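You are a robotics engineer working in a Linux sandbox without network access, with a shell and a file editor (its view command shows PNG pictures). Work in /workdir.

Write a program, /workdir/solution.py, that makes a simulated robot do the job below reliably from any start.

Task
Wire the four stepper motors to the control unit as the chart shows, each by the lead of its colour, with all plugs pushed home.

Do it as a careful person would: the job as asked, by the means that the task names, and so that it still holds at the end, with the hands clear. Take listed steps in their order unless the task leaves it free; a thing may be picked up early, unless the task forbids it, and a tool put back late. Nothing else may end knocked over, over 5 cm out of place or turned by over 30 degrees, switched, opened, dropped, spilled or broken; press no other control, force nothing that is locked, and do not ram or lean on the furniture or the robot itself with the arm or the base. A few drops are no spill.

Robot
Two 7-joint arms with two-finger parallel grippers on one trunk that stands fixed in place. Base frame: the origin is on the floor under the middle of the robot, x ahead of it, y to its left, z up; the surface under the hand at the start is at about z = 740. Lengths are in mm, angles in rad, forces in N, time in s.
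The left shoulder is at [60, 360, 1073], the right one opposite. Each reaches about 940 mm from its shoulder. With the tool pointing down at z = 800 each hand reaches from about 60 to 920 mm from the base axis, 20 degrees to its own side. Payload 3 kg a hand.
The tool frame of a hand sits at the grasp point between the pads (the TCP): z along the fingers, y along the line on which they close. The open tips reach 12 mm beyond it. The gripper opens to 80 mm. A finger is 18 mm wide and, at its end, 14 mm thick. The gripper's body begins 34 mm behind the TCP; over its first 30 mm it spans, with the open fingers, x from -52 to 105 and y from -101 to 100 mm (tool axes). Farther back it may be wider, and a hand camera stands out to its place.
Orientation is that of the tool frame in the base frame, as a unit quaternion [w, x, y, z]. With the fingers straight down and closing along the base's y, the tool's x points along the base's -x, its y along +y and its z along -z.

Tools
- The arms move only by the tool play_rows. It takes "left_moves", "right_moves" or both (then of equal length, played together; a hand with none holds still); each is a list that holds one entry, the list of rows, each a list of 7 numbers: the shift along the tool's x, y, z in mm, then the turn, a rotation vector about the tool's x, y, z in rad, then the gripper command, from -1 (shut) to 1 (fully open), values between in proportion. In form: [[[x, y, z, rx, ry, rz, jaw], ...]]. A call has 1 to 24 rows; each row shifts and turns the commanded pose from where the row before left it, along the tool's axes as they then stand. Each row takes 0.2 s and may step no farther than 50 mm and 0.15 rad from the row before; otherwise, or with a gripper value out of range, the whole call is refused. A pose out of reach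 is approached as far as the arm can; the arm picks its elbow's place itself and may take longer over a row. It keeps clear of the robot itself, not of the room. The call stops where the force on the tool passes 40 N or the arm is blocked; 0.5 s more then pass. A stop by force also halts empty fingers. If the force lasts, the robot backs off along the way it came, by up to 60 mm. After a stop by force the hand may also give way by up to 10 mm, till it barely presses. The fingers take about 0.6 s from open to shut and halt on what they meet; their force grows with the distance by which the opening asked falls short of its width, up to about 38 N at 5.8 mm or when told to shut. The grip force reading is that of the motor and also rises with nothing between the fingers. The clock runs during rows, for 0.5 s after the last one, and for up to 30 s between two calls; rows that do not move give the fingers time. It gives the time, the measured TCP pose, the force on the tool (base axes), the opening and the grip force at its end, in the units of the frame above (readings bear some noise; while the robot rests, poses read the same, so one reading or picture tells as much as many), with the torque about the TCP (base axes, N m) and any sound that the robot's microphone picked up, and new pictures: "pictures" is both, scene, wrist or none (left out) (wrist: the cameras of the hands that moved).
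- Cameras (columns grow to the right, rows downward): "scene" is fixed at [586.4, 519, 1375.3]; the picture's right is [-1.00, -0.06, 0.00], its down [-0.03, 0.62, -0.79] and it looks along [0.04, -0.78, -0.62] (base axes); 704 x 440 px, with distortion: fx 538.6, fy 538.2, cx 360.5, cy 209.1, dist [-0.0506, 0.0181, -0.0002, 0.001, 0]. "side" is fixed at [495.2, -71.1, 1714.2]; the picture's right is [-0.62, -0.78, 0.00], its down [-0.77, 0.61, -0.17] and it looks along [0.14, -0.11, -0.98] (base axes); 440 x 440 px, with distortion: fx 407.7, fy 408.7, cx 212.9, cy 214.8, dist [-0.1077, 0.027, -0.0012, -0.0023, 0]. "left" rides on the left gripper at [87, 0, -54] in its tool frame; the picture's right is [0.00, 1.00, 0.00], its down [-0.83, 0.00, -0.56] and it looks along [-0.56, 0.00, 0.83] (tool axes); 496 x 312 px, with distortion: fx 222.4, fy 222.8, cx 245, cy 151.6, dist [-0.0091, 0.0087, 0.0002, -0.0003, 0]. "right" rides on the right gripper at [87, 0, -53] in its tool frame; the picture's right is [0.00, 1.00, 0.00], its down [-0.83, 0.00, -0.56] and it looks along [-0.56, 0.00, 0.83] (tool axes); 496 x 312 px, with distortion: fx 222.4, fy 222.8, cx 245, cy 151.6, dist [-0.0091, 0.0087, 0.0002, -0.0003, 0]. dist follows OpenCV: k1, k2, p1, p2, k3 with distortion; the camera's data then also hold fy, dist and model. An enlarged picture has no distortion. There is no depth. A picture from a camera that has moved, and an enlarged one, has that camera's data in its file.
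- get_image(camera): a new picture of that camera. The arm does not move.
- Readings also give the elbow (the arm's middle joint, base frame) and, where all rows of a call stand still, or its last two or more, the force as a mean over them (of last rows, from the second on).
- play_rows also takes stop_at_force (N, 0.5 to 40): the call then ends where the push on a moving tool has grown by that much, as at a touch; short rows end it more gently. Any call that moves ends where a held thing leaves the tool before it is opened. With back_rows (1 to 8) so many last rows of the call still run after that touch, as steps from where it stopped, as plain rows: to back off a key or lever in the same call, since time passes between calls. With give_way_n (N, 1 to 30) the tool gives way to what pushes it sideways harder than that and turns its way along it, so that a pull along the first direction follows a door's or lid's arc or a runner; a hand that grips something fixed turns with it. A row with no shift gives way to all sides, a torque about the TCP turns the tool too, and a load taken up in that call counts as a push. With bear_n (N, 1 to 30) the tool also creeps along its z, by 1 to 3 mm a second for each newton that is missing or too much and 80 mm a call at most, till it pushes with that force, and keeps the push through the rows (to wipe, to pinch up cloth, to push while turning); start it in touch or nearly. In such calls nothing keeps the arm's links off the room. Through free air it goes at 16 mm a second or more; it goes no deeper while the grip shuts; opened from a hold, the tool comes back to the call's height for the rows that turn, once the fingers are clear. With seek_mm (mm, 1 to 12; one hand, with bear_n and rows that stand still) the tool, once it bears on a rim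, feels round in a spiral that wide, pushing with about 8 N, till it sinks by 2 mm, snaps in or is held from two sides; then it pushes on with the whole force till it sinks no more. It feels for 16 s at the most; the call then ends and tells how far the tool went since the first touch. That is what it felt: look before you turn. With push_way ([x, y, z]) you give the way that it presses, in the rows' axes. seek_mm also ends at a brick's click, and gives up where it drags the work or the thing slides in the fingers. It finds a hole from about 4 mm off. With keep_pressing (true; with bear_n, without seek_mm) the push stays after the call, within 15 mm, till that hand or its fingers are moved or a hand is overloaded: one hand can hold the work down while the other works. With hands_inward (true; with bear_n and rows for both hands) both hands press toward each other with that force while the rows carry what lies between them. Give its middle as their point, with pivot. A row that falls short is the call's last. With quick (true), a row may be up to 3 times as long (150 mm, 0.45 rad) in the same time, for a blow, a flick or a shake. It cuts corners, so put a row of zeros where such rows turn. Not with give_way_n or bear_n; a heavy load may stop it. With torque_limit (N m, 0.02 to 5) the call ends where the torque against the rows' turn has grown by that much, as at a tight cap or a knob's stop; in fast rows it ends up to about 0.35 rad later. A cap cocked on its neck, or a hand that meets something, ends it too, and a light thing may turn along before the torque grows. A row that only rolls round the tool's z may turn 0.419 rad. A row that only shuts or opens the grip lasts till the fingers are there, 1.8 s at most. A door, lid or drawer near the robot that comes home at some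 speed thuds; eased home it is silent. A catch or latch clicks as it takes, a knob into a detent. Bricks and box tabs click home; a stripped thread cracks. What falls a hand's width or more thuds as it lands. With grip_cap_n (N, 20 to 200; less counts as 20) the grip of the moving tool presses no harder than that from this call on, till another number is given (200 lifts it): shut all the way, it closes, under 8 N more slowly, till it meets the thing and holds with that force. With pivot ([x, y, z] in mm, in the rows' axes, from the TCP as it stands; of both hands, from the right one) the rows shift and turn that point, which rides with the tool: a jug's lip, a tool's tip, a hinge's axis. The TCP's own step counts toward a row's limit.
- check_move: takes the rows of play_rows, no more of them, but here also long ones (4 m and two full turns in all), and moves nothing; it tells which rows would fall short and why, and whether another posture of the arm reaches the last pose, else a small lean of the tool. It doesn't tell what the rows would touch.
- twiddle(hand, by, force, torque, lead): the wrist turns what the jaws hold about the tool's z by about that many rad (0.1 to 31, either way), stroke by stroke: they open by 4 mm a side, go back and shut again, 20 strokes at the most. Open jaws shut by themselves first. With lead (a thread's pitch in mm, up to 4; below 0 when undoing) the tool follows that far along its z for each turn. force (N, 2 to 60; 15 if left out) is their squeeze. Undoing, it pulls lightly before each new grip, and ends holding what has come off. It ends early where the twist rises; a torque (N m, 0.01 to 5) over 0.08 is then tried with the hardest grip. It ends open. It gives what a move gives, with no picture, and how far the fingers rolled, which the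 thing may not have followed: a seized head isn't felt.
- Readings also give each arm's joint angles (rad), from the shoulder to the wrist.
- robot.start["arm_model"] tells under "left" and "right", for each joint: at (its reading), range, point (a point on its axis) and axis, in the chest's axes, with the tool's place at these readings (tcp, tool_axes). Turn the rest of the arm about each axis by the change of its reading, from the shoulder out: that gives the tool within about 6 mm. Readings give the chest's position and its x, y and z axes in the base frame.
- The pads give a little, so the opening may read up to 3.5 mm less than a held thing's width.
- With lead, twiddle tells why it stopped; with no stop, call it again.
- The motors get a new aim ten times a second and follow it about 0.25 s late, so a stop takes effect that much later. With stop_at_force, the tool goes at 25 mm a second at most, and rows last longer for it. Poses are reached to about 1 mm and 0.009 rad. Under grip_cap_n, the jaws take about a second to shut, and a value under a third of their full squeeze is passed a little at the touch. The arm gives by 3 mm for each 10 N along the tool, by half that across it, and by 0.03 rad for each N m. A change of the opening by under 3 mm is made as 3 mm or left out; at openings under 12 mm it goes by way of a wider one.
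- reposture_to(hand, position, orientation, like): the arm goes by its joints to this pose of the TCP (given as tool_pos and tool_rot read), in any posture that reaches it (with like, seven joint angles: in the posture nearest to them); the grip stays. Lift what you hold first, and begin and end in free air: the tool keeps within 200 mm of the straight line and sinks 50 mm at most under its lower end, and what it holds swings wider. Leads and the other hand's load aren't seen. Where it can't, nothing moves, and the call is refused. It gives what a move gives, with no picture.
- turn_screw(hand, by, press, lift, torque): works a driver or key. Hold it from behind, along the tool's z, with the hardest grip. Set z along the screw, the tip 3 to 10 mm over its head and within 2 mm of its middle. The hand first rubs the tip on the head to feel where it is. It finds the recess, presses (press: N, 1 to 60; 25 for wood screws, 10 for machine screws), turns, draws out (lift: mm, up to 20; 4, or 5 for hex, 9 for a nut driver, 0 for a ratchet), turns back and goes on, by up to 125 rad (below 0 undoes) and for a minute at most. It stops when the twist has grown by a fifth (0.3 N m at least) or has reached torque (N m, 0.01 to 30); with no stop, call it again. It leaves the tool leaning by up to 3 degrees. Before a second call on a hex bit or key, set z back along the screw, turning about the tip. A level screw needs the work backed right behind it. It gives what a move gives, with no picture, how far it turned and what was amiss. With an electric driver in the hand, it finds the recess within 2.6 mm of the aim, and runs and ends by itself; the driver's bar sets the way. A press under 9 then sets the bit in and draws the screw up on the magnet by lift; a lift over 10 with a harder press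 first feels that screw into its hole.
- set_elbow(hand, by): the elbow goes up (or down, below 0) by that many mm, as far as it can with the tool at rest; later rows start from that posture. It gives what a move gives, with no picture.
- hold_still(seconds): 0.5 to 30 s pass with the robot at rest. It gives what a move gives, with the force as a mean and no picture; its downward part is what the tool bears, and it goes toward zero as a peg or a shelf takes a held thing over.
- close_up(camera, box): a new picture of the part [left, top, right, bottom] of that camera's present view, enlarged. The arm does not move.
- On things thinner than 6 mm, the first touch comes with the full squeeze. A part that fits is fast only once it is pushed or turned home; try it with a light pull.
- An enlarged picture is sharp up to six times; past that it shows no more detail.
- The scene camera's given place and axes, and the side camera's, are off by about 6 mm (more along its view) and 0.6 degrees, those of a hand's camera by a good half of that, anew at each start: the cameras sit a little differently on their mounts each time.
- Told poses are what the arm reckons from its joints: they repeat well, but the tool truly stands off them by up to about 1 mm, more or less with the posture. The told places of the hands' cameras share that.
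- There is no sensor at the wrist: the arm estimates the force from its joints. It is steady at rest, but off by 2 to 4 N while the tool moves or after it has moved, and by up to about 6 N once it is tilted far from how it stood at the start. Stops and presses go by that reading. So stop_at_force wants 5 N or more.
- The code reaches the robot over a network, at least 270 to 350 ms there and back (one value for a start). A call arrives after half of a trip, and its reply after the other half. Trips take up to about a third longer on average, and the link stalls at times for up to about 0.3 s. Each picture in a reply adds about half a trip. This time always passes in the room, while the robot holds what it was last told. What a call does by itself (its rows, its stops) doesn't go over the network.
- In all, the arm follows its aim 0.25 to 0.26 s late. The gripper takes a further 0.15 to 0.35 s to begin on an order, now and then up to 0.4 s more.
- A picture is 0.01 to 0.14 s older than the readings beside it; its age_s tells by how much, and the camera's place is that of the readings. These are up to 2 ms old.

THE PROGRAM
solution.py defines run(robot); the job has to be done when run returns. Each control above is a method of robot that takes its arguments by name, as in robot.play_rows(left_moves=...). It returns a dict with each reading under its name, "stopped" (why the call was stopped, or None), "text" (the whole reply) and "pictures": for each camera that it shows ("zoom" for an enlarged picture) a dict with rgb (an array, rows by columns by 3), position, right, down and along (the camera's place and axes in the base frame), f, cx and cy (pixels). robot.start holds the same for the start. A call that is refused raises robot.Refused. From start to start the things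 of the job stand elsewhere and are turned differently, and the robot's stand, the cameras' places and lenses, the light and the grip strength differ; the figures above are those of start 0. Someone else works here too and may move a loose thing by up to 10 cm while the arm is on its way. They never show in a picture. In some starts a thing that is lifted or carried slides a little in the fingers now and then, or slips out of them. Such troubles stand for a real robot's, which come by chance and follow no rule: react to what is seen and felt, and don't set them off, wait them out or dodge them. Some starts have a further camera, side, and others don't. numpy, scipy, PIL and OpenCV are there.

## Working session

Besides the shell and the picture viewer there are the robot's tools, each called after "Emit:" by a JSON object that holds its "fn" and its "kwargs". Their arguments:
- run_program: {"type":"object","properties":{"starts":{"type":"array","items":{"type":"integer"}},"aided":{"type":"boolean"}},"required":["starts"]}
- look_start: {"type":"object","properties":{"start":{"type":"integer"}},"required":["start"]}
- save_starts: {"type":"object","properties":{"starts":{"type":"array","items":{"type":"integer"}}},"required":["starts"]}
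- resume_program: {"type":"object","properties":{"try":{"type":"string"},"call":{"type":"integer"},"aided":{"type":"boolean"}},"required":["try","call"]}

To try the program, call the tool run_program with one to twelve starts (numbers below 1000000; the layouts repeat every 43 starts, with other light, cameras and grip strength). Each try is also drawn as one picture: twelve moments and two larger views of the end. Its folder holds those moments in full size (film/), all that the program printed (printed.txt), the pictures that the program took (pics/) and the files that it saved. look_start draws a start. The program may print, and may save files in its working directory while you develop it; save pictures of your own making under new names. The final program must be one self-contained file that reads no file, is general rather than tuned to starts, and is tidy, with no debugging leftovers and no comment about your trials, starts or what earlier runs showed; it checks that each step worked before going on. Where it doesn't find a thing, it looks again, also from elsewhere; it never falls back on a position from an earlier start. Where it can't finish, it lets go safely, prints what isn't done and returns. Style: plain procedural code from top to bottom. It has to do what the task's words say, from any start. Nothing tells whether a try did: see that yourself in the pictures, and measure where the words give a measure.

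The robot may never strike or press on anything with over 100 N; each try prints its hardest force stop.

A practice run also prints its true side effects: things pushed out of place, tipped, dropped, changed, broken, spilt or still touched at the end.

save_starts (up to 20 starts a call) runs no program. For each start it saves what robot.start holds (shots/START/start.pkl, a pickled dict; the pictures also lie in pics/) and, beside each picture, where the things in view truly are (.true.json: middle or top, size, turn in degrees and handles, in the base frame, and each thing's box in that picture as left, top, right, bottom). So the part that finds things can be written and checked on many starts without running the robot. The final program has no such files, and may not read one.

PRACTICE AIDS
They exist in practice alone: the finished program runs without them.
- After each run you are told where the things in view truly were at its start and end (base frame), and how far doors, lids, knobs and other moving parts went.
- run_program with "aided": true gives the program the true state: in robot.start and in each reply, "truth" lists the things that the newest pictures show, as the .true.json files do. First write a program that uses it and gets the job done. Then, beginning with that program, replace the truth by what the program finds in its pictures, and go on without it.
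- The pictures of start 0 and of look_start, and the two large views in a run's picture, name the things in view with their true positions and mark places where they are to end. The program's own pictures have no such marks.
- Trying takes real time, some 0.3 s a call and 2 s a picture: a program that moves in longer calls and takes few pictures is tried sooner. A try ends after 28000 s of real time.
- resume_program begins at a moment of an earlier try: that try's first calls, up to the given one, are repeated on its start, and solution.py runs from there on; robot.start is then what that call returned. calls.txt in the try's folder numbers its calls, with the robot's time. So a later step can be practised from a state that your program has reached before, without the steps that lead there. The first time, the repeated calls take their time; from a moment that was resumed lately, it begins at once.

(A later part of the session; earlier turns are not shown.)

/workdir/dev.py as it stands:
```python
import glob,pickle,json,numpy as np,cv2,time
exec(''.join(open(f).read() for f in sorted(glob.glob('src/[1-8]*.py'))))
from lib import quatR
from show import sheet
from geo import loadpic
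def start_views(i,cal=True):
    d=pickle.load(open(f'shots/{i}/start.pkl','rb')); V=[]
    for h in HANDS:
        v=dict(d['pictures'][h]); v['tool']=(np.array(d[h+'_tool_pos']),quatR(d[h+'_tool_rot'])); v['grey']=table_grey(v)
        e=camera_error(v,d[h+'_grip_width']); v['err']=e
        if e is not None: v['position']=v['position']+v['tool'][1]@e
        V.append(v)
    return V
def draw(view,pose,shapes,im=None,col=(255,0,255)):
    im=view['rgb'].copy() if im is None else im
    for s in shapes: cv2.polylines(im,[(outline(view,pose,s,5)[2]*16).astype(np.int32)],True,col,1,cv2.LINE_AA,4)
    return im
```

Emit:
{"fn": "run_program", "kwargs": {"starts": [32,33,34,35,36,37,38,39,40,41,42]}}

```text
start 32: the program ran to its end; ended at 682 s after 376 calls; force stops 0; side effects: none; picture: runs/031_start32/film.png
truly, at the start (base frame, mm): red lead middle [626.0, 135.0, 742.0]; red plug middle [581.0, 25.0, 746.0], turned 169.0 degrees; red plug middle [627.0, 17.0, 746.0], turned 169.0 degrees; green lead middle [710.0, -308.0, 742.0]; green plug middle [697.0, -190.0, 746.0], turned -5.0 degrees; green plug middle [742.0, -194.0, 746.0], turned -5.0 degrees; blue lead middle [742.0, 127.0, 742.0]; blue plug middle [707.0, 16.0, 746.0], turned 170.0 degrees; blue plug middle [752.0, 8.0, 746.0], turned 170.0 degrees; yellow lead middle [590.0, -234.0, 742.0]; yellow plug middle [579.0, -116.0, 746.0], turned -6.0 degrees; yellow plug middle [624.0, -121.0, 746.0], turned -6.0 degrees; levelling nut middle [641.0, 248.0, 747.0], turned 0.0 degrees; levelling nut middle [713.0, 260.0, 747.0], turned 0.0 degrees; levelling nut middle [641.0, 323.0, 747.0], turned 0.0 degrees; linear bearing middle [789.0, 265.0, 751.0], turned -90.0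 degrees
truly, at the end (base frame, mm): red lead middle [659.0, 35.0, 760.0]; red plug middle [772.0, -14.0, 780.0], turned -90.0 degrees; red plug middle [772.0, 70.0, 780.0], turned -91.0 degrees; green lead middle [674.0, -178.0, 761.0]; green plug middle [772.0, -58.0, 780.0], turned -89.0 degrees; green plug middle [772.0, -300.0, 780.0], turned -91.0 degrees; blue lead middle [674.0, 17.0, 765.0]; blue plug middle [772.0, -102.0, 780.0], turned -91.0 degrees; blue plug middle [772.0, 140.0, 780.0], turned -89.0 degrees; yellow lead middle [659.0, -194.0, 760.0]; yellow plug middle [772.0, -146.0, 780.0], turned -90.0 degrees; yellow plug middle [772.0, -230.0, 780.0], turned -89.0 degrees; levelling nut middle [641.0, 323.0, 747.0], turned 0.0 degrees; levelling nut middle [641.0, 248.0, 747.0], turned 0.0 degrees; levelling nut middle [713.0, 335.0, 747.0], turned 0.0 degrees; levelling nut middle [713.0, 260.0, 747.0], turned 0.0 degrees
All four motors are wired, with all plugs pushed home.

start 33: the program ran to its end; ended at 833 s after 438 calls; force stops 0; side effects: none; picture: runs/031_start33/film.png
truly, at the start (base frame, mm): red lead middle [667.0, 186.0, 744.0]; red plug middle [601.0, 84.0, 746.0], turned 153.0 degrees; red plug middle [634.0, 80.0, 747.0], turned 151.0 degrees; green lead middle [706.0, -225.0, 742.0]; green plug middle [690.0, -108.0, 746.0], turned -3.0 degrees; green plug middle [736.0, -111.0, 746.0], turned -4.0 degrees; blue lead middle [697.0, 142.0, 742.0]; blue plug middle [690.0, 24.0, 746.0], turned -174.0 degrees; blue plug middle [735.0, 30.0, 746.0], turned -173.0 degrees; yellow lead middle [634.0, -252.0, 742.0]; yellow plug middle [603.0, -138.0, 746.0], turned 4.0 degrees; yellow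 plug middle [649.0, -135.0, 746.0], turned 4.0 degrees; levelling nut middle [641.0, 298.0, 747.0], turned 0.0 degrees; levelling nut middle [713.0, 310.0, 747.0], turned 0.0 degrees; levelling nut middle [641.0, 373.0, 747.0], turned 0.0 degrees; levelling nut middle [713.0, 385.0, 747.0], turned 0.0 degrees
truly, at the end (base frame, mm): red lead middle [660.0, 86.0, 759.0]; red plug middle [772.0, 36.0, 780.0], turned -90.0 degrees; red plug middle [772.0, 120.0, 780.0], turned -90.0 degrees; green lead middle [674.0, -127.0, 763.0]; green plug middle [772.0, -8.0, 780.0], turned -90.0 degrees; green plug middle [772.0, -250.0, 780.0], turned -91.0 degrees; blue lead middle [675.0, 68.0, 763.0]; blue plug middle [772.0, -52.0, 780.0], turned -91.0 degrees; blue plug middle [772.0, 190.0, 780.0], turned -90.0 degrees; yellow lead middle [659.0, -145.0, 759.0]; yellow plug middle [772.0, -96.0, 780.0], turned -90.0 degrees; yellow plug middle [772.0, -180.0, 780.0], turned -90.0 degrees; levelling nut middle [641.0, 373.0, 747.0], turned 0.0 degrees; levelling nut middle [638.0, 303.0, 747.0], turned 9.0 degrees; levelling nut middle [713.0, 385.0, 747.0], turned 0.0 degrees; levelling nut middle [713.0, 310.0, 747.0], turned 0.0 degrees
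All four motors are wired, with all plugs pushed home.

start 34: the program ran to its end; ended at 928 s after 493 calls; force stops 0; side effects: none; picture: runs/031_start34/film.png
truly, at the start (base frame, mm): red lead middle [670.0, 197.0, 742.0]; red plug middle [622.0, 90.0, 746.0], turned 167.0 degrees; red plug middle [667.0, 80.0, 746.0], turned 167.0 degrees; green lead middle [726.0, -167.0, 742.0]; green plug middle [702.0, -52.0, 746.0], turned 0.0 degrees; green plug middle [748.0, -51.0, 746.0], turned 0.0 degrees; blue lead middle [740.0, 134.0, 742.0]; blue plug middle [710.0, 20.0, 746.0], turned 176.0 degrees; blue plug middle [756.0, 17.0, 746.0], turned 176.0 degrees; yellow lead middle [643.0, -221.0, 742.0]; yellow plug middle [581.0, -120.0, 746.0], turned 21.0 degrees; yellow plug middle [624.0, -104.0, 746.0], turned 21.0 degrees; levelling nut middle [641.0, 298.0, 747.0], turned 0.0 degrees; levelling nut middle [713.0, 310.0, 747.0], turned 0.0 degrees; levelling nut middle [641.0, 373.0, 747.0], turned 0.0 degrees; levelling nut middle [713.0, 385.0, 747.0], turned 0.0 degrees
truly, at the end (base frame, mm): red lead middle [660.0, 85.0, 759.0]; red plug middle [772.0, 36.0, 780.0], turned -90.0 degrees; red plug middle [772.0, 120.0, 780.0], turned -90.0 degrees; green lead middle [674.0, -129.0, 764.0]; green plug middle [772.0, -8.0, 780.0], turned -90.0 degrees; green plug middle [772.0, -250.0, 780.0], turned -90.0 degrees; blue lead middle [674.0, 71.0, 764.0]; blue plug middle [772.0, -51.0, 780.0], turned -92.0 degrees; blue plug middle [772.0, 190.0, 780.0], turned -89.0 degrees; yellow lead middle [659.0, -144.0, 759.0]; yellow plug middle [772.0, -96.0, 780.0], turned -90.0 degrees; yellow plug middle [772.0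, -180.0, 780.0], turned -90.0 degrees; levelling nut middle [641.0, 373.0, 747.0], turned 0.0 degrees; levelling nut middle [641.0, 298.0, 747.0], turned 0.0 degrees; levelling nut middle [713.0, 385.0, 747.0], turned 0.0 degrees; levelling nut middle [713.0, 310.0, 747.0], turned 0.0 degrees
All four motors are wired, with all plugs pushed home.

start 35: the program ran to its end; ended at 1563 s after 811 calls; force stops 7, the hardest at 55 N; side effects: none; picture: runs/031_start35/film.png
truly, at the start (base frame, mm): red lead middle [632.0, 167.0, 743.0]; red plug middle [613.0, 53.0, 746.0], turned -178.0 degrees; red plug middle [664.0, 55.0, 746.0], turned -174.0 degrees; green lead middle [709.0, -318.0, 743.0]; green plug middle [700.0, -203.0, 747.0], turned -7.0 degrees; green plug middle [742.0, -203.0, 746.0], turned -5.0 degrees; blue lead middle [663.0, 76.0, 742.0]; blue plug middle [682.0, -40.0, 746.0], turned -159.0 degrees; blue plug middle [725.0, -24.0, 746.0], turned -160.0 degrees; yellow lead middle [697.0, -228.0, 742.0]; yellow plug middle [672.0, -116.0, 746.0], turned -3.0 degrees; yellow plug middle [719.0, -109.0, 746.0], turned 2.0 degrees; levelling nut middle [641.0, 248.0, 747.0], turned 0.0 degrees; levelling nut middle [713.0, 260.0, 747.0], turned 0.0 degrees; levelling nut middle [641.0, 323.0, 747.0], turned 0.0 degrees; linear bearing middle [789.0, 265.0, 751.0], turned -90.0 degrees
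truly, at the end (base frame, mm): red lead middle [661.0, 32.0, 760.0]; red plug middle [772.0, -14.0, 780.0], turned -90.0 degrees; red plug middle [772.0, 70.0, 780.0], turned -91.0 degrees; green lead middle [675.0, -178.0, 768.0]; green plug middle [772.0, -58.0, 780.0], turned -89.0 degrees; green plug middle [772.0, -300.0, 780.0], turned -89.0 degrees; blue lead middle [687.0, -11.0, 768.0]; blue plug middle [772.0, -102.0, 780.0], turned -90.0 degrees; blue plug middle [772.0, 139.0, 780.0], turned -87.0 degrees; yellow lead middle [659.0, -193.0, 759.0]; yellow plug middle [772.0, -146.0, 780.0], turned -90.0 degrees; yellow plug middle [772.0, -230.0, 780.0], turned -90.0 degrees; levelling nut middle [641.0, 323.0, 747.0], turned 0.0 degrees; levelling nut middle [641.0, 248.0, 747.0], turned -1.0 degrees; levelling nut middle [713.0, 335.0, 747.0], turned 0.0 degrees; levelling nut middle [713.0, 260.0, 747.0], turned 0.0 degrees
All four motors are wired, with all plugs pushed home.

start 36: the program ran to its end; ended at 671 s after 373 calls; force stops 0; side effects: none; picture: runs/031_start36/film.png
truly, at the start (base frame, mm): red lead middle [681.0, 173.0, 742.0]; red plug middle [591.0, 96.0, 746.0], turned 142.0 degrees; red plug middle [628.0, 68.0, 746.0], turned 142.0 degrees; green lead middle [742.0, -191.0, 742.0]; green plug middle [713.0, -76.0, 746.0], turned 3.0 degrees; green plug middle [759.0, -74.0, 746.0], turned 3.0 degrees; blue lead middle [761.0, 185.0, 765.0]; blue plug middle [700.0, 91.0, 746.0], turned 160.0 degrees; blue plug middle [744.0, 76.0, 746.0], turned 160.0 degrees; yellow lead middle [651.0, -176.0, 742.0]; yellow plug middle [583.0, -80.0, 746.0], turned 24.0 degrees; yellow plug middle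 [625.0, -61.0, 746.0], turned 24.0 degrees; levelling nut middle [641.0, 298.0, 747.0], turned 0.0 degrees; levelling nut middle [713.0, 310.0, 747.0], turned 0.0 degrees; linear bearing middle [789.0, 315.0, 751.0], turned -90.0 degrees; levelling nut middle [641.0, 373.0, 747.0], turned 0.0 degrees
truly, at the end (base frame, mm): red lead middle [660.0, 89.0, 759.0]; red plug middle [772.0, 36.0, 780.0], turned -89.0 degrees; red plug middle [772.0, 120.0, 780.0], turned -90.0 degrees; green lead middle [674.0, -128.0, 763.0]; green plug middle [772.0, -8.0, 780.0], turned -90.0 degrees; green plug middle [772.0, -250.0, 780.0], turned -90.0 degrees; blue lead middle [685.0, 65.0, 770.0]; blue plug middle [772.0, 190.0, 780.0], turned -89.0 degrees; blue plug middle [772.0, -52.0, 780.0], turned -90.0 degrees; yellow lead middle [659.0, -143.0, 760.0]; yellow plug middle [772.0, -96.0, 780.0], turned -90.0 degrees; yellow plug middle [772.0, -180.0, 780.0], turned -90.0 degrees; levelling nut middle [641.0, 373.0, 747.0], turned 0.0 degrees; levelling nut middle [637.0, 302.0, 747.0], turned -7.0 degrees; levelling nut middle [713.0, 385.0, 747.0], turned 0.0 degrees; levelling nut middle [713.0, 310.0, 747.0], turned 0.0 degrees
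All four motors are wired, with all plugs pushed home.

start 37: the program ran to its end; ended at 958 s after 543 calls; force stops 0; side effects: none; picture: runs/031_start37/film.png
truly, at the start (base frame, mm): red lead middle [569.0, 15.0, 742.0]; red plug middle [600.0, -98.0, 746.0], turned -153.0 degrees; red plug middle [642.0, -78.0, 746.0], turned -153.0 degrees; green lead middle [708.0, -353.0, 742.0]; green plug middle [686.0, -236.0, 746.0], turned 0.0 degrees; green plug middle [732.0, -237.0, 746.0], turned 0.0 degrees; blue lead middle [749.0, -24.0, 742.0]; blue plug middle [696.0, -121.0, 746.0], turned 150.0 degrees; blue plug middle [736.0, -144.0, 746.0], turned 150.0 degrees; yellow lead middle [581.0, -362.0, 742.0]; yellow plug middle [602.0, -246.0, 746.0], turned -22.0 degrees; yellow plug middle [645.0, -263.0, 746.0], turned -22.0 degrees; levelling nut middle [641.0, 198.0, 747.0], turned 0.0 degrees; levelling nut middle [713.0, 210.0, 747.0], turned 0.0 degrees; levelling nut middle [641.0, 273.0, 747.0], turned 0.0 degrees; linear bearing middle [789.0, 215.0, 751.0], turned -90.0 degrees
truly, at the end (base frame, mm): red lead middle [659.0, -21.0, 760.0]; red plug middle [772.0, -64.0, 780.0], turned -90.0 degrees; red plug middle [772.0, 20.0, 780.0], turned -90.0 degrees; green lead middle [674.0, -229.0, 763.0]; green plug middle [772.0, -108.0, 780.0], turned -90.0 degrees; green plug middle [772.0, -350.0, 780.0], turned -91.0 degrees; blue lead middle [757.0, -147.0, 759.0]; blue plug middle [772.0, -152.0, 780.0], turned -90.0 degrees; blue plug middle [733.0, -273.0, 749.0], turned 67.0 degrees; yellow lead middle [661.0, -247.0, 759.0]; yellow plug middle [772.0, -196.0, 780.0], turned -90.0 degrees; yellow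 plug middle [772.0, -279.0, 780.0], turned -93.0 degrees; levelling nut middle [641.0, 273.0, 747.0], turned 0.0 degrees; levelling nut middle [713.0, 285.0, 747.0], turned 0.0 degrees; levelling nut middle [641.0, 198.0, 747.0], turned 0.0 degrees; heated bed middle [755.0, 450.0, 759.0], turned -90.0 degrees
Not done: the blue lead is not plugged into its motor.

start 38: the program ran to its end; ended at 719 s after 402 calls; force stops 0; side effects: none; picture: runs/031_start38/film.png
truly, at the start (base frame, mm): red lead middle [549.0, 143.0, 741.0]; red plug middle [584.0, 30.0, 746.0], turned -151.0 degrees; red plug middle [624.0, 52.0, 746.0], turned -151.0 degrees; green lead middle [714.0, -233.0, 742.0]; green plug middle [686.0, -118.0, 746.0], turned 2.0 degrees; green plug middle [732.0, -116.0, 746.0], turned 2.0 degrees; blue lead middle [738.0, 115.0, 742.0]; blue plug middle [705.0, 2.0, 746.0], turned 175.0 degrees; blue plug middle [751.0, -2.0, 746.0], turned 175.0 degrees; yellow lead middle [583.0, -178.0, 742.0]; yellow plug middle [589.0, -60.0, 746.0], turned -14.0 degrees; yellow plug middle [634.0, -71.0, 746.0], turned -14.0 degrees; levelling nut middle [641.0, 298.0, 747.0], turned 0.0 degrees; levelling nut middle [641.0, 373.0, 747.0], turned 0.0 degrees; levelling nut middle [713.0, 310.0, 747.0], turned 0.0 degrees; levelling nut middle [713.0, 385.0, 747.0], turned 0.0 degrees
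truly, at the end (base frame, mm): red lead middle [659.0, 84.0, 759.0]; red plug middle [772.0, 36.0, 780.0], turned -89.0 degrees; red plug middle [772.0, 120.0, 780.0], turned -90.0 degrees; green lead middle [674.0, -127.0, 763.0]; green plug middle [772.0, -8.0, 780.0], turned -90.0 degrees; green plug middle [772.0, -250.0, 780.0], turned -91.0 degrees; blue lead middle [674.0, 69.0, 764.0]; blue plug middle [772.0, -52.0, 780.0], turned -90.0 degrees; blue plug middle [772.0, 190.0, 780.0], turned -90.0 degrees; yellow lead middle [659.0, -143.0, 759.0]; yellow plug middle [772.0, -96.0, 780.0], turned -90.0 degrees; yellow plug middle [772.0, -180.0, 780.0], turned -90.0 degrees; levelling nut middle [641.0, 373.0, 747.0], turned 0.0 degrees; levelling nut middle [641.0, 298.0, 747.0], turned 0.0 degrees; levelling nut middle [713.0, 385.0, 747.0], turned 0.0 degrees; levelling nut middle [713.0, 310.0, 747.0], turned 0.0 degrees
All four motors are wired, with all plugs pushed home.

start 39: the program ran to its end; ended at 761 s after 404 calls; force stops 0; side effects: none; picture: runs/031_start39/film.png
truly, at the start (base frame, mm): red lead middle [645.0, 125.0, 742.0]; red plug middle [602.0, 15.0, 746.0], turned 170.0 degrees; red plug middle [648.0, 7.0, 746.0], turned 170.0 degrees; green lead middle [744.0, -271.0, 742.0]; green plug middle [707.0, -159.0, 746.0], turned 7.0 degrees; green plug middle [753.0, -153.0, 746.0], turned 7.0 degrees; blue lead middle [749.0, 42.0, 742.0]; blue plug middle [696.0, -56.0, 746.0], turned 151.0 degrees; blue plug middle [737.0, -79.0, 746.0], turned 151.0 degrees; yellow lead middle [645.0, -253.0, 742.0]; yellow plug middle [583.0, -152.0, 746.0], turned 20.0 degrees; yellow plug middle [627.0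, -136.0, 746.0], turned 20.0 degrees; levelling nut middle [641.0, 248.0, 747.0], turned 0.0 degrees; levelling nut middle [713.0, 260.0, 747.0], turned 0.0 degrees; levelling nut middle [641.0, 323.0, 747.0], turned 0.0 degrees; levelling nut middle [713.0, 335.0, 747.0], turned 0.0 degrees
truly, at the end (base frame, mm): red lead middle [659.0, 36.0, 759.0]; red plug middle [772.0, -14.0, 780.0], turned -91.0 degrees; red plug middle [772.0, 70.0, 780.0], turned -91.0 degrees; green lead middle [674.0, -177.0, 762.0]; green plug middle [772.0, -58.0, 780.0], turned -90.0 degrees; green plug middle [772.0, -299.0, 780.0], turned -92.0 degrees; blue lead middle [674.0, 15.0, 764.0]; blue plug middle [772.0, -102.0, 780.0], turned -91.0 degrees; blue plug middle [772.0, 140.0, 780.0], turned -89.0 degrees; yellow lead middle [659.0, -194.0, 760.0]; yellow plug middle [772.0, -146.0, 780.0], turned -90.0 degrees; yellow plug middle [772.0, -230.0, 780.0], turned -89.0 degrees; levelling nut middle [641.0, 323.0, 747.0], turned 0.0 degrees; levelling nut middle [641.0, 248.0, 747.0], turned 0.0 degrees; levelling nut middle [713.0, 335.0, 747.0], turned 0.0 degrees; levelling nut middle [713.0, 260.0, 747.0], turned 0.0 degrees
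All four motors are wired, with all plugs pushed home.

start 40: the program ran to its end; ended at 604 s after 346 calls; force stops 0; side effects: none; picture: runs/031_start40/film.png
truly, at the start (base frame, mm): red lead middle [606.0, 204.0, 742.0]; red plug middle [589.0, 87.0, 746.0], turned -177.0 degrees; red plug middle [635.0, 90.0, 746.0], turned -177.0 degrees; green lead middle [746.0, -193.0, 742.0]; green plug middle [710.0, -82.0, 746.0], turned 10.0 degrees; green plug middle [755.0, -74.0, 746.0], turned 10.0 degrees; blue lead middle [674.0, 106.0, 742.0]; blue plug middle [673.0, -13.0, 746.0], turned -164.0 degrees; blue plug middle [718.0, -1.0, 746.0], turned -164.0 degrees; yellow lead middle [544.0, -224.0, 740.0]; yellow plug middle [587.0, -114.0, 746.0], turned -32.0 degrees; yellow plug middle [626.0, -139.0, 746.0], turned -33.0 degrees; levelling nut middle [641.0, 298.0, 747.0], turned 0.0 degrees; levelling nut middle [713.0, 310.0, 747.0], turned 0.0 degrees; levelling nut middle [641.0, 373.0, 747.0], turned 0.0 degrees; linear bearing middle [789.0, 315.0, 751.0], turned -90.0 degrees
truly, at the end (base frame, mm): red lead middle [660.0, 85.0, 759.0]; red plug middle [772.0, 36.0, 780.0], turned -90.0 degrees; red plug middle [772.0, 120.0, 780.0], turned -90.0 degrees; green lead middle [675.0, -127.0, 762.0]; green plug middle [772.0, -8.0, 780.0], turned -89.0 degrees; green plug middle [772.0, -250.0, 780.0], turned -90.0 degrees; blue lead middle [674.0, 69.0, 761.0]; blue plug middle [772.0, -52.0, 780.0], turned -91.0 degrees; blue plug middle [772.0, 189.0, 780.0], turned -88.0 degrees; yellow lead middle [659.0, -144.0, 759.0]; yellow plug middle [772.0, -96.0, 780.0], turned -90.0 degrees; yellow plug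 middle [772.0, -180.0, 780.0], turned -90.0 degrees; levelling nut middle [641.0, 373.0, 747.0], turned 0.0 degrees; levelling nut middle [641.0, 298.0, 747.0], turned 0.0 degrees; levelling nut middle [713.0, 385.0, 747.0], turned 0.0 degrees; levelling nut middle [713.0, 310.0, 747.0], turned 0.0 degrees
All four motors are wired, with all plugs pushed home.

start 41: the program ran to its end; ended at 640 s after 360 calls; force stops 0; side effects: none; picture: runs/031_start41/film.png
truly, at the start (base frame, mm): red lead middle [585.0, 143.0, 742.0]; red plug middle [597.0, 26.0, 746.0], turned -163.0 degrees; red plug middle [641.0, 39.0, 746.0], turned -163.0 degrees; green lead middle [688.0, -204.0, 742.0]; green plug middle [692.0, -86.0, 746.0], turned -13.0 degrees; green plug middle [737.0, -96.0, 746.0], turned -13.0 degrees; blue lead middle [715.0, 194.0, 742.0]; blue plug middle [695.0, 78.0, 746.0], turned -179.0 degrees; blue plug middle [741.0, 79.0, 746.0], turned -179.0 degrees; yellow lead middle [616.0, -198.0, 742.0]; yellow plug middle [593.0, -83.0, 746.0], turned 0.0 degrees; yellow plug middle [639.0, -82.0, 746.0], turned 0.0 degrees; levelling nut middle [641.0, 298.0, 747.0], turned 0.0 degrees; levelling nut middle [713.0, 310.0, 747.0], turned 0.0 degrees; levelling nut middle [641.0, 373.0, 747.0], turned 0.0 degrees; linear bearing middle [789.0, 315.0, 751.0], turned -90.0 degrees
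truly, at the end (base frame, mm): red lead middle [659.0, 83.0, 759.0]; red plug middle [772.0, 36.0, 780.0], turned -90.0 degrees; red plug middle [772.0, 120.0, 780.0], turned -90.0 degrees; green lead middle [674.0, -128.0, 765.0]; green plug middle [772.0, -8.0, 780.0], turned -90.0 degrees; green plug middle [772.0, -250.0, 780.0], turned -90.0 degrees; blue lead middle [673.0, 69.0, 766.0]; blue plug middle [772.0, -52.0, 780.0], turned -91.0 degrees; blue plug middle [772.0, 190.0, 781.0], turned -89.0 degrees; yellow lead middle [659.0, -145.0, 760.0]; yellow plug middle [772.0, -96.0, 780.0], turned -90.0 degrees; yellow plug middle [772.0, -180.0, 780.0], turned -88.0 degrees; levelling nut middle [641.0, 373.0, 747.0], turned 0.0 degrees; levelling nut middle [641.0, 298.0, 747.0], turned 0.0 degrees; levelling nut middle [713.0, 385.0, 747.0], turned 0.0 degrees; levelling nut middle [713.0, 310.0, 747.0], turned 0.0 degrees
All four motors are wired, with all plugs pushed home.

start 42: the program ran to its end; ended at 661 s after 384 calls; force stops 0; side effects: none; picture: runs/031_start42/film.png
truly, at the start (base frame, mm): red lead middle [550.0, 108.0, 741.0]; red plug middle [587.0, -4.0, 746.0], turned -150.0 degrees; red plug middle [627.0, 19.0, 746.0], turned -150.0 degrees; green lead middle [747.0, -201.0, 742.0]; green plug middle [698.0, -99.0, 746.0], turned 24.0 degrees; green plug middle [740.0, -81.0, 746.0], turned 24.0 degrees; blue lead middle [713.0, 115.0, 742.0]; blue plug middle [688.0, 0.0, 746.0], turned 179.0 degrees; blue plug middle [734.0, -1.0, 746.0], turned 179.0 degrees; yellow lead middle [640.0, -290.0, 742.0]; yellow plug middle [609.0, -176.0, 746.0], turned 4.0 degrees; yellow plug middle [655.0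, -173.0, 746.0], turned 4.0 degrees; levelling nut middle [641.0, 298.0, 747.0], turned 0.0 degrees; levelling nut middle [713.0, 310.0, 747.0], turned 0.0 degrees; levelling nut middle [641.0, 373.0, 747.0], turned 0.0 degrees
truly, at the end (base frame, mm): red lead middle [659.0, 84.0, 759.0]; red plug middle [772.0, 36.0, 780.0], turned -89.0 degrees; red plug middle [772.0, 120.0, 780.0], turned -91.0 degrees; green lead middle [675.0, -124.0, 762.0]; green plug middle [772.0, -8.0, 780.0], turned -89.0 degrees; green plug middle [772.0, -250.0, 780.0], turned -91.0 degrees; blue lead middle [674.0, 69.0, 764.0]; blue plug middle [772.0, -52.0, 780.0], turned -92.0 degrees; blue plug middle [772.0, 190.0, 780.0], turned -89.0 degrees; yellow lead middle [660.0, -146.0, 759.0]; yellow plug middle [772.0, -96.0, 780.0], turned -90.0 degrees; yellow plug middle [772.0, -180.0, 780.0], turned -90.0 degrees; levelling nut middle [641.0, 373.0, 747.0], turned 0.0 degrees; levelling nut middle [641.0, 298.0, 747.0], turned 0.0 degrees; levelling nut middle [713.0, 385.0, 747.0], turned 0.0 degrees; levelling nut middle [713.0, 310.0, 747.0], turned 0.0 degrees
All four motors are wired, with all plugs pushed home.
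```

```bash
cd /workdir; export OMP_NUM_THREADS=1; python3 lg.py 031 37 35; grep -c SNAG runs/031*/log.txt | grep -v ":0"; python3 t4.py 031 37:{0..11}
```

```text
#### 37
0 Xl; 1 Er; 2 M2r; 3 Yr; 4 drag blue M3 right 45.3 (3, 119, 25, 0, 10.0, '(-136 30 6|-121 0 0)')
5 M3r; 6 drag yellow M4 right 90.8 (5, 330, 50, 0, 10.0, '(-115 -72 6|75 0 0)')
7 plug red M1 left 92.2 | enter [-12.2 -0.2 -0. ] False -8.5 [-0.2 -1.7 1.7] seated 0.3
8 M4r; 10 drag blue Z right 21.6 (19, 59, 85, 0, 10.0, '(6 -87 6|-73 0 0)') | cable [ 0. -0. 0.] 0.0
13 drag blue Z right 19.5 (18, 59, 85, 0, 10.0, '(6 -96 6|-73 0 0)') | cable [ 0. -0. 0.] 0.0
15 drag blue Z right 16.3 (18, 90, 130, 0, 10.0, '(-5 -115 6|-59 0 0)') | cable [ 2.9 -4.1 -0. ] 0.53 | pinch 1.1 | dragged 1.1 [ 5.7 -3.9 -1.8] stopped in row 4 (right hand): the force on the tool changed by as much as was asked; the commanded pose now lies on the row's line, as far along as the tool got
18 drag blue Z right 14.1 (19, 90, 130, 0, 10.0, '(-6 -97 6|-51 0 0)') | cable [ 3.9 -2.2 -0. ] 0.31 | pinch 0.0
20 drag blue Z right 15.4 (18, 90, 85, 35, 10.0, '(-22 -121 6|-64 0 0)') | cable [-0. 0. 0.] 0.53 | pinch 0.0
23 drag blue Z right 14.3 (19, 90, 130, 35, 10.0, '(-10 -106 6|-56 0 0)') | cable [-3. 1.8 0. ] 0.33 | pinch 0.0
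25 drag blue Z right 14.5 (18, 90, 130, 0, 10.0, '(-2 -109 6|-56 0 0)') | pinch 0.0
#### 35
0 plug red X left 14.5 | down [ 0.2 -0.5 3.5] | shut 14.8 41.7 seated 1.1
1 plug blue Z left 20.7 | shut 14.8 42.2 seated 1.0
2 M3r; 3 M2r; 4 Yr; 5 drag yellow E right 28.5 (10, 239, 130, 0, 10.0, '(-82 -82 6|61 0 0)') | dragged 2.0 [6.8 1.8 2.2] stopped in row 11 (right hand): the force on the tool changed by as much as was asked; the commanded pose now lies on the row's line, as far along as the tool got | STOP 358.0 (right hand): the force on the tool passed its limit at 55 N (the readings are from after the stop); | STOP 360.1 (right hand): the force on the tool passed its limit at 47 N (the readings are from after the stop); | STOP 362.8 (right hand): the force on the tool passed its limit at 55 N (the readings are from after the stop); | MISSING -220.0 | STOP 374.6 (right hand): the force on the tool passed its limit at 45 N (the readings are from after the stop); | STOP 378.1 (right hand): the force on the tool passed its limit at 54 N (the readings are from after the stop); | MISSING 22.0
6 drag yellow E right 25.2 (10, 270, 130, 35, 10.0, '(-105 -143 6|74 0 0)') | cable [ 0. -0. 0.] 0.0 | STOP 416.8 (right hand): the force on the tool passed its limit at 46 N (the readings are from after the stop); | STOP 427.3 (right hand): the force on the tool passed its limit at 45 N (the readings are from after the stop);
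7 plug yellow E right 16.0 | no grip | MISSING -22.0
8 plug blue M3 right -2.0 | down [ 0.7 0.8 10.1] | shut 12.9 0.1
9 plug blue M3 right 6.0 | grasp 8.7 (-16 -23 46|2 -13 -0) | down [-0.7 -0.1 12.7] | shut 12.9 0.1
10 plug blue M3 right 18.0 | grasp 16.6 (-16 -23 46|1 -13 -0) | down [ 0.2 0.1 12.5] | shut 12.9 0.0
11 plug green Y right 20.5 SIDE(-121 -134 6|22 3 102)
12 plug green Y right 12.5
13 plug green M2 right 19.5
14 plug blue M3 right 16.0 | grasp 24.6 (-16 -23 46|1 -13 -0) | down [-0. -0.2 12.6] | shut 12.5 0.1
15 plug green Y right 21.9
16 drag green M2 right 29.6 (4, 90, 25, -35, 10.0, '(-103 -164 6|-17 0 0)') | cable [ 0. -0. 0.] 0.0
17 drag yellow E right 30.6 (14, 239, 130, -35, 10.0, '(-75 -168 6|65 0 0)') | down [ 1.1 -0.2 14.4] | pinch 0.0
18 plug green Y right 23.0 | grasp 11.4 (-108 -179 19|-166 -11 12) | enter [-12.6 0.2 -0.1] False -8.6 [ 0.1 -1. 1.9] seek | stops so far: 7, the hardest at 55 N seated 0.2
19 drag yellow E right 27.9 (18, 239, 130, -35, 10.0, '(-90 -147 6|58 0 0)')
20 plug yellow E right 11.3 | enter [-12.7 0.3 -0.1] False -9.1 [-0.5 0.1 3.6] seek | stops so far: 7, the hardest at 55 N seated 0.4
21 drag green M2 right 1.3 (6, 0, 50, 0, 10.0, '(-57 -97 6|-8 0 0)')
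22 drag green M2 right 3.5 (4, 210, 25, -35, 10.0, '(-71 -96 6|31 0 0)') | down [-0. 0.1 2. ]
23 plug green M2 right 19.0 | shut 14.8 42.0 | push 4.0 True False [-1.7 0.4 -0.1] [-21.3 -3.6 5.7] | push 7.0 True True [ 2.1 0.4 -0.4] [-18.9 -3.5 6. ] seated 0.2
24 plug blue M3 right 32.0 | grasp 32.5 (-16 -22 46|0 -13 -0) seated -0.6
25 M4r; 26 plug red M1 left 91.5 | enter [-12.4 0.1 0.2] False -9.4 [ 0.5 -2.1 -3.3] seek | stops so far: 7, the hardest at 55 N seated 0.0
```

View /workdir/tmp/a.png

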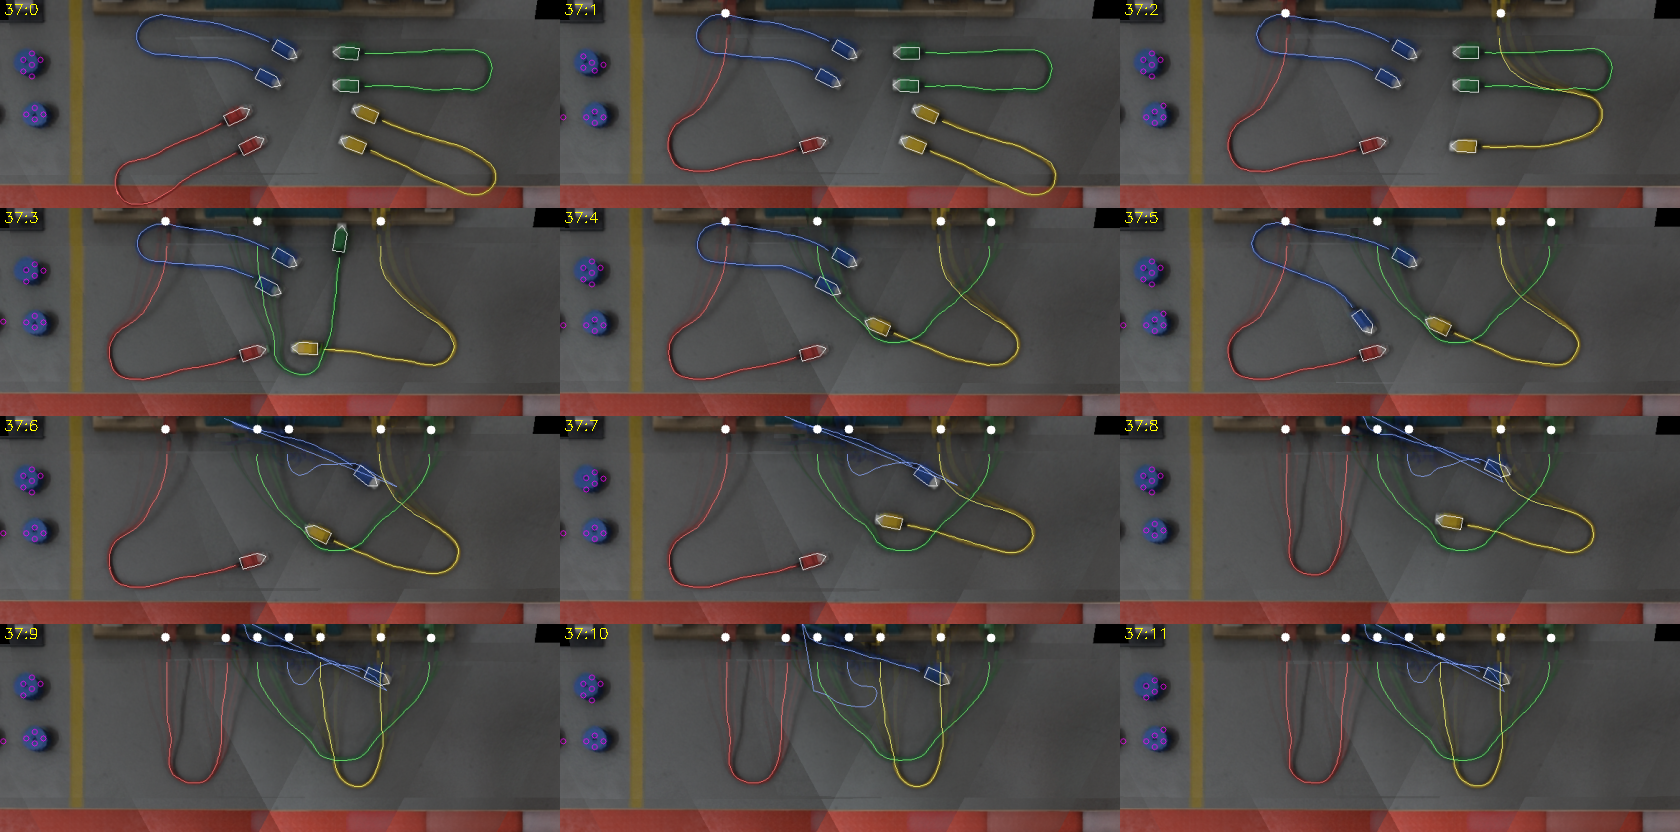

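```bash
cd /workdir && wc -l src/*.py && ls runs | tail -30
```

```text
   44 src/1_head.py
  135 src/2_geometry.py
  167 src/3_fitting.py
  186 src/4_robot.py
   75 src/5a_chart.py
  279 src/5b_survey.py
  116 src/6a_grasp.py
  212 src/6b_drag.py
   78 src/6c_plan.py
  291 src/7_handling.py
   15 src/8_log.py
   62 src/9_run.py
 1660 total
024_start61
024_start69
025_start100
025_start13
025_start143
025_start151
025_start18
025_start26
025_start29
025_start3
025_start30
025_start4
025_start6
025_start98
026_start98
027_start98
028_start98
029_start98
030_start98
031_start32
031_start33
031_start34
031_start35
031_start36
031_start37
031_start38
031_start39
031_start40
031_start41
031_start42
```

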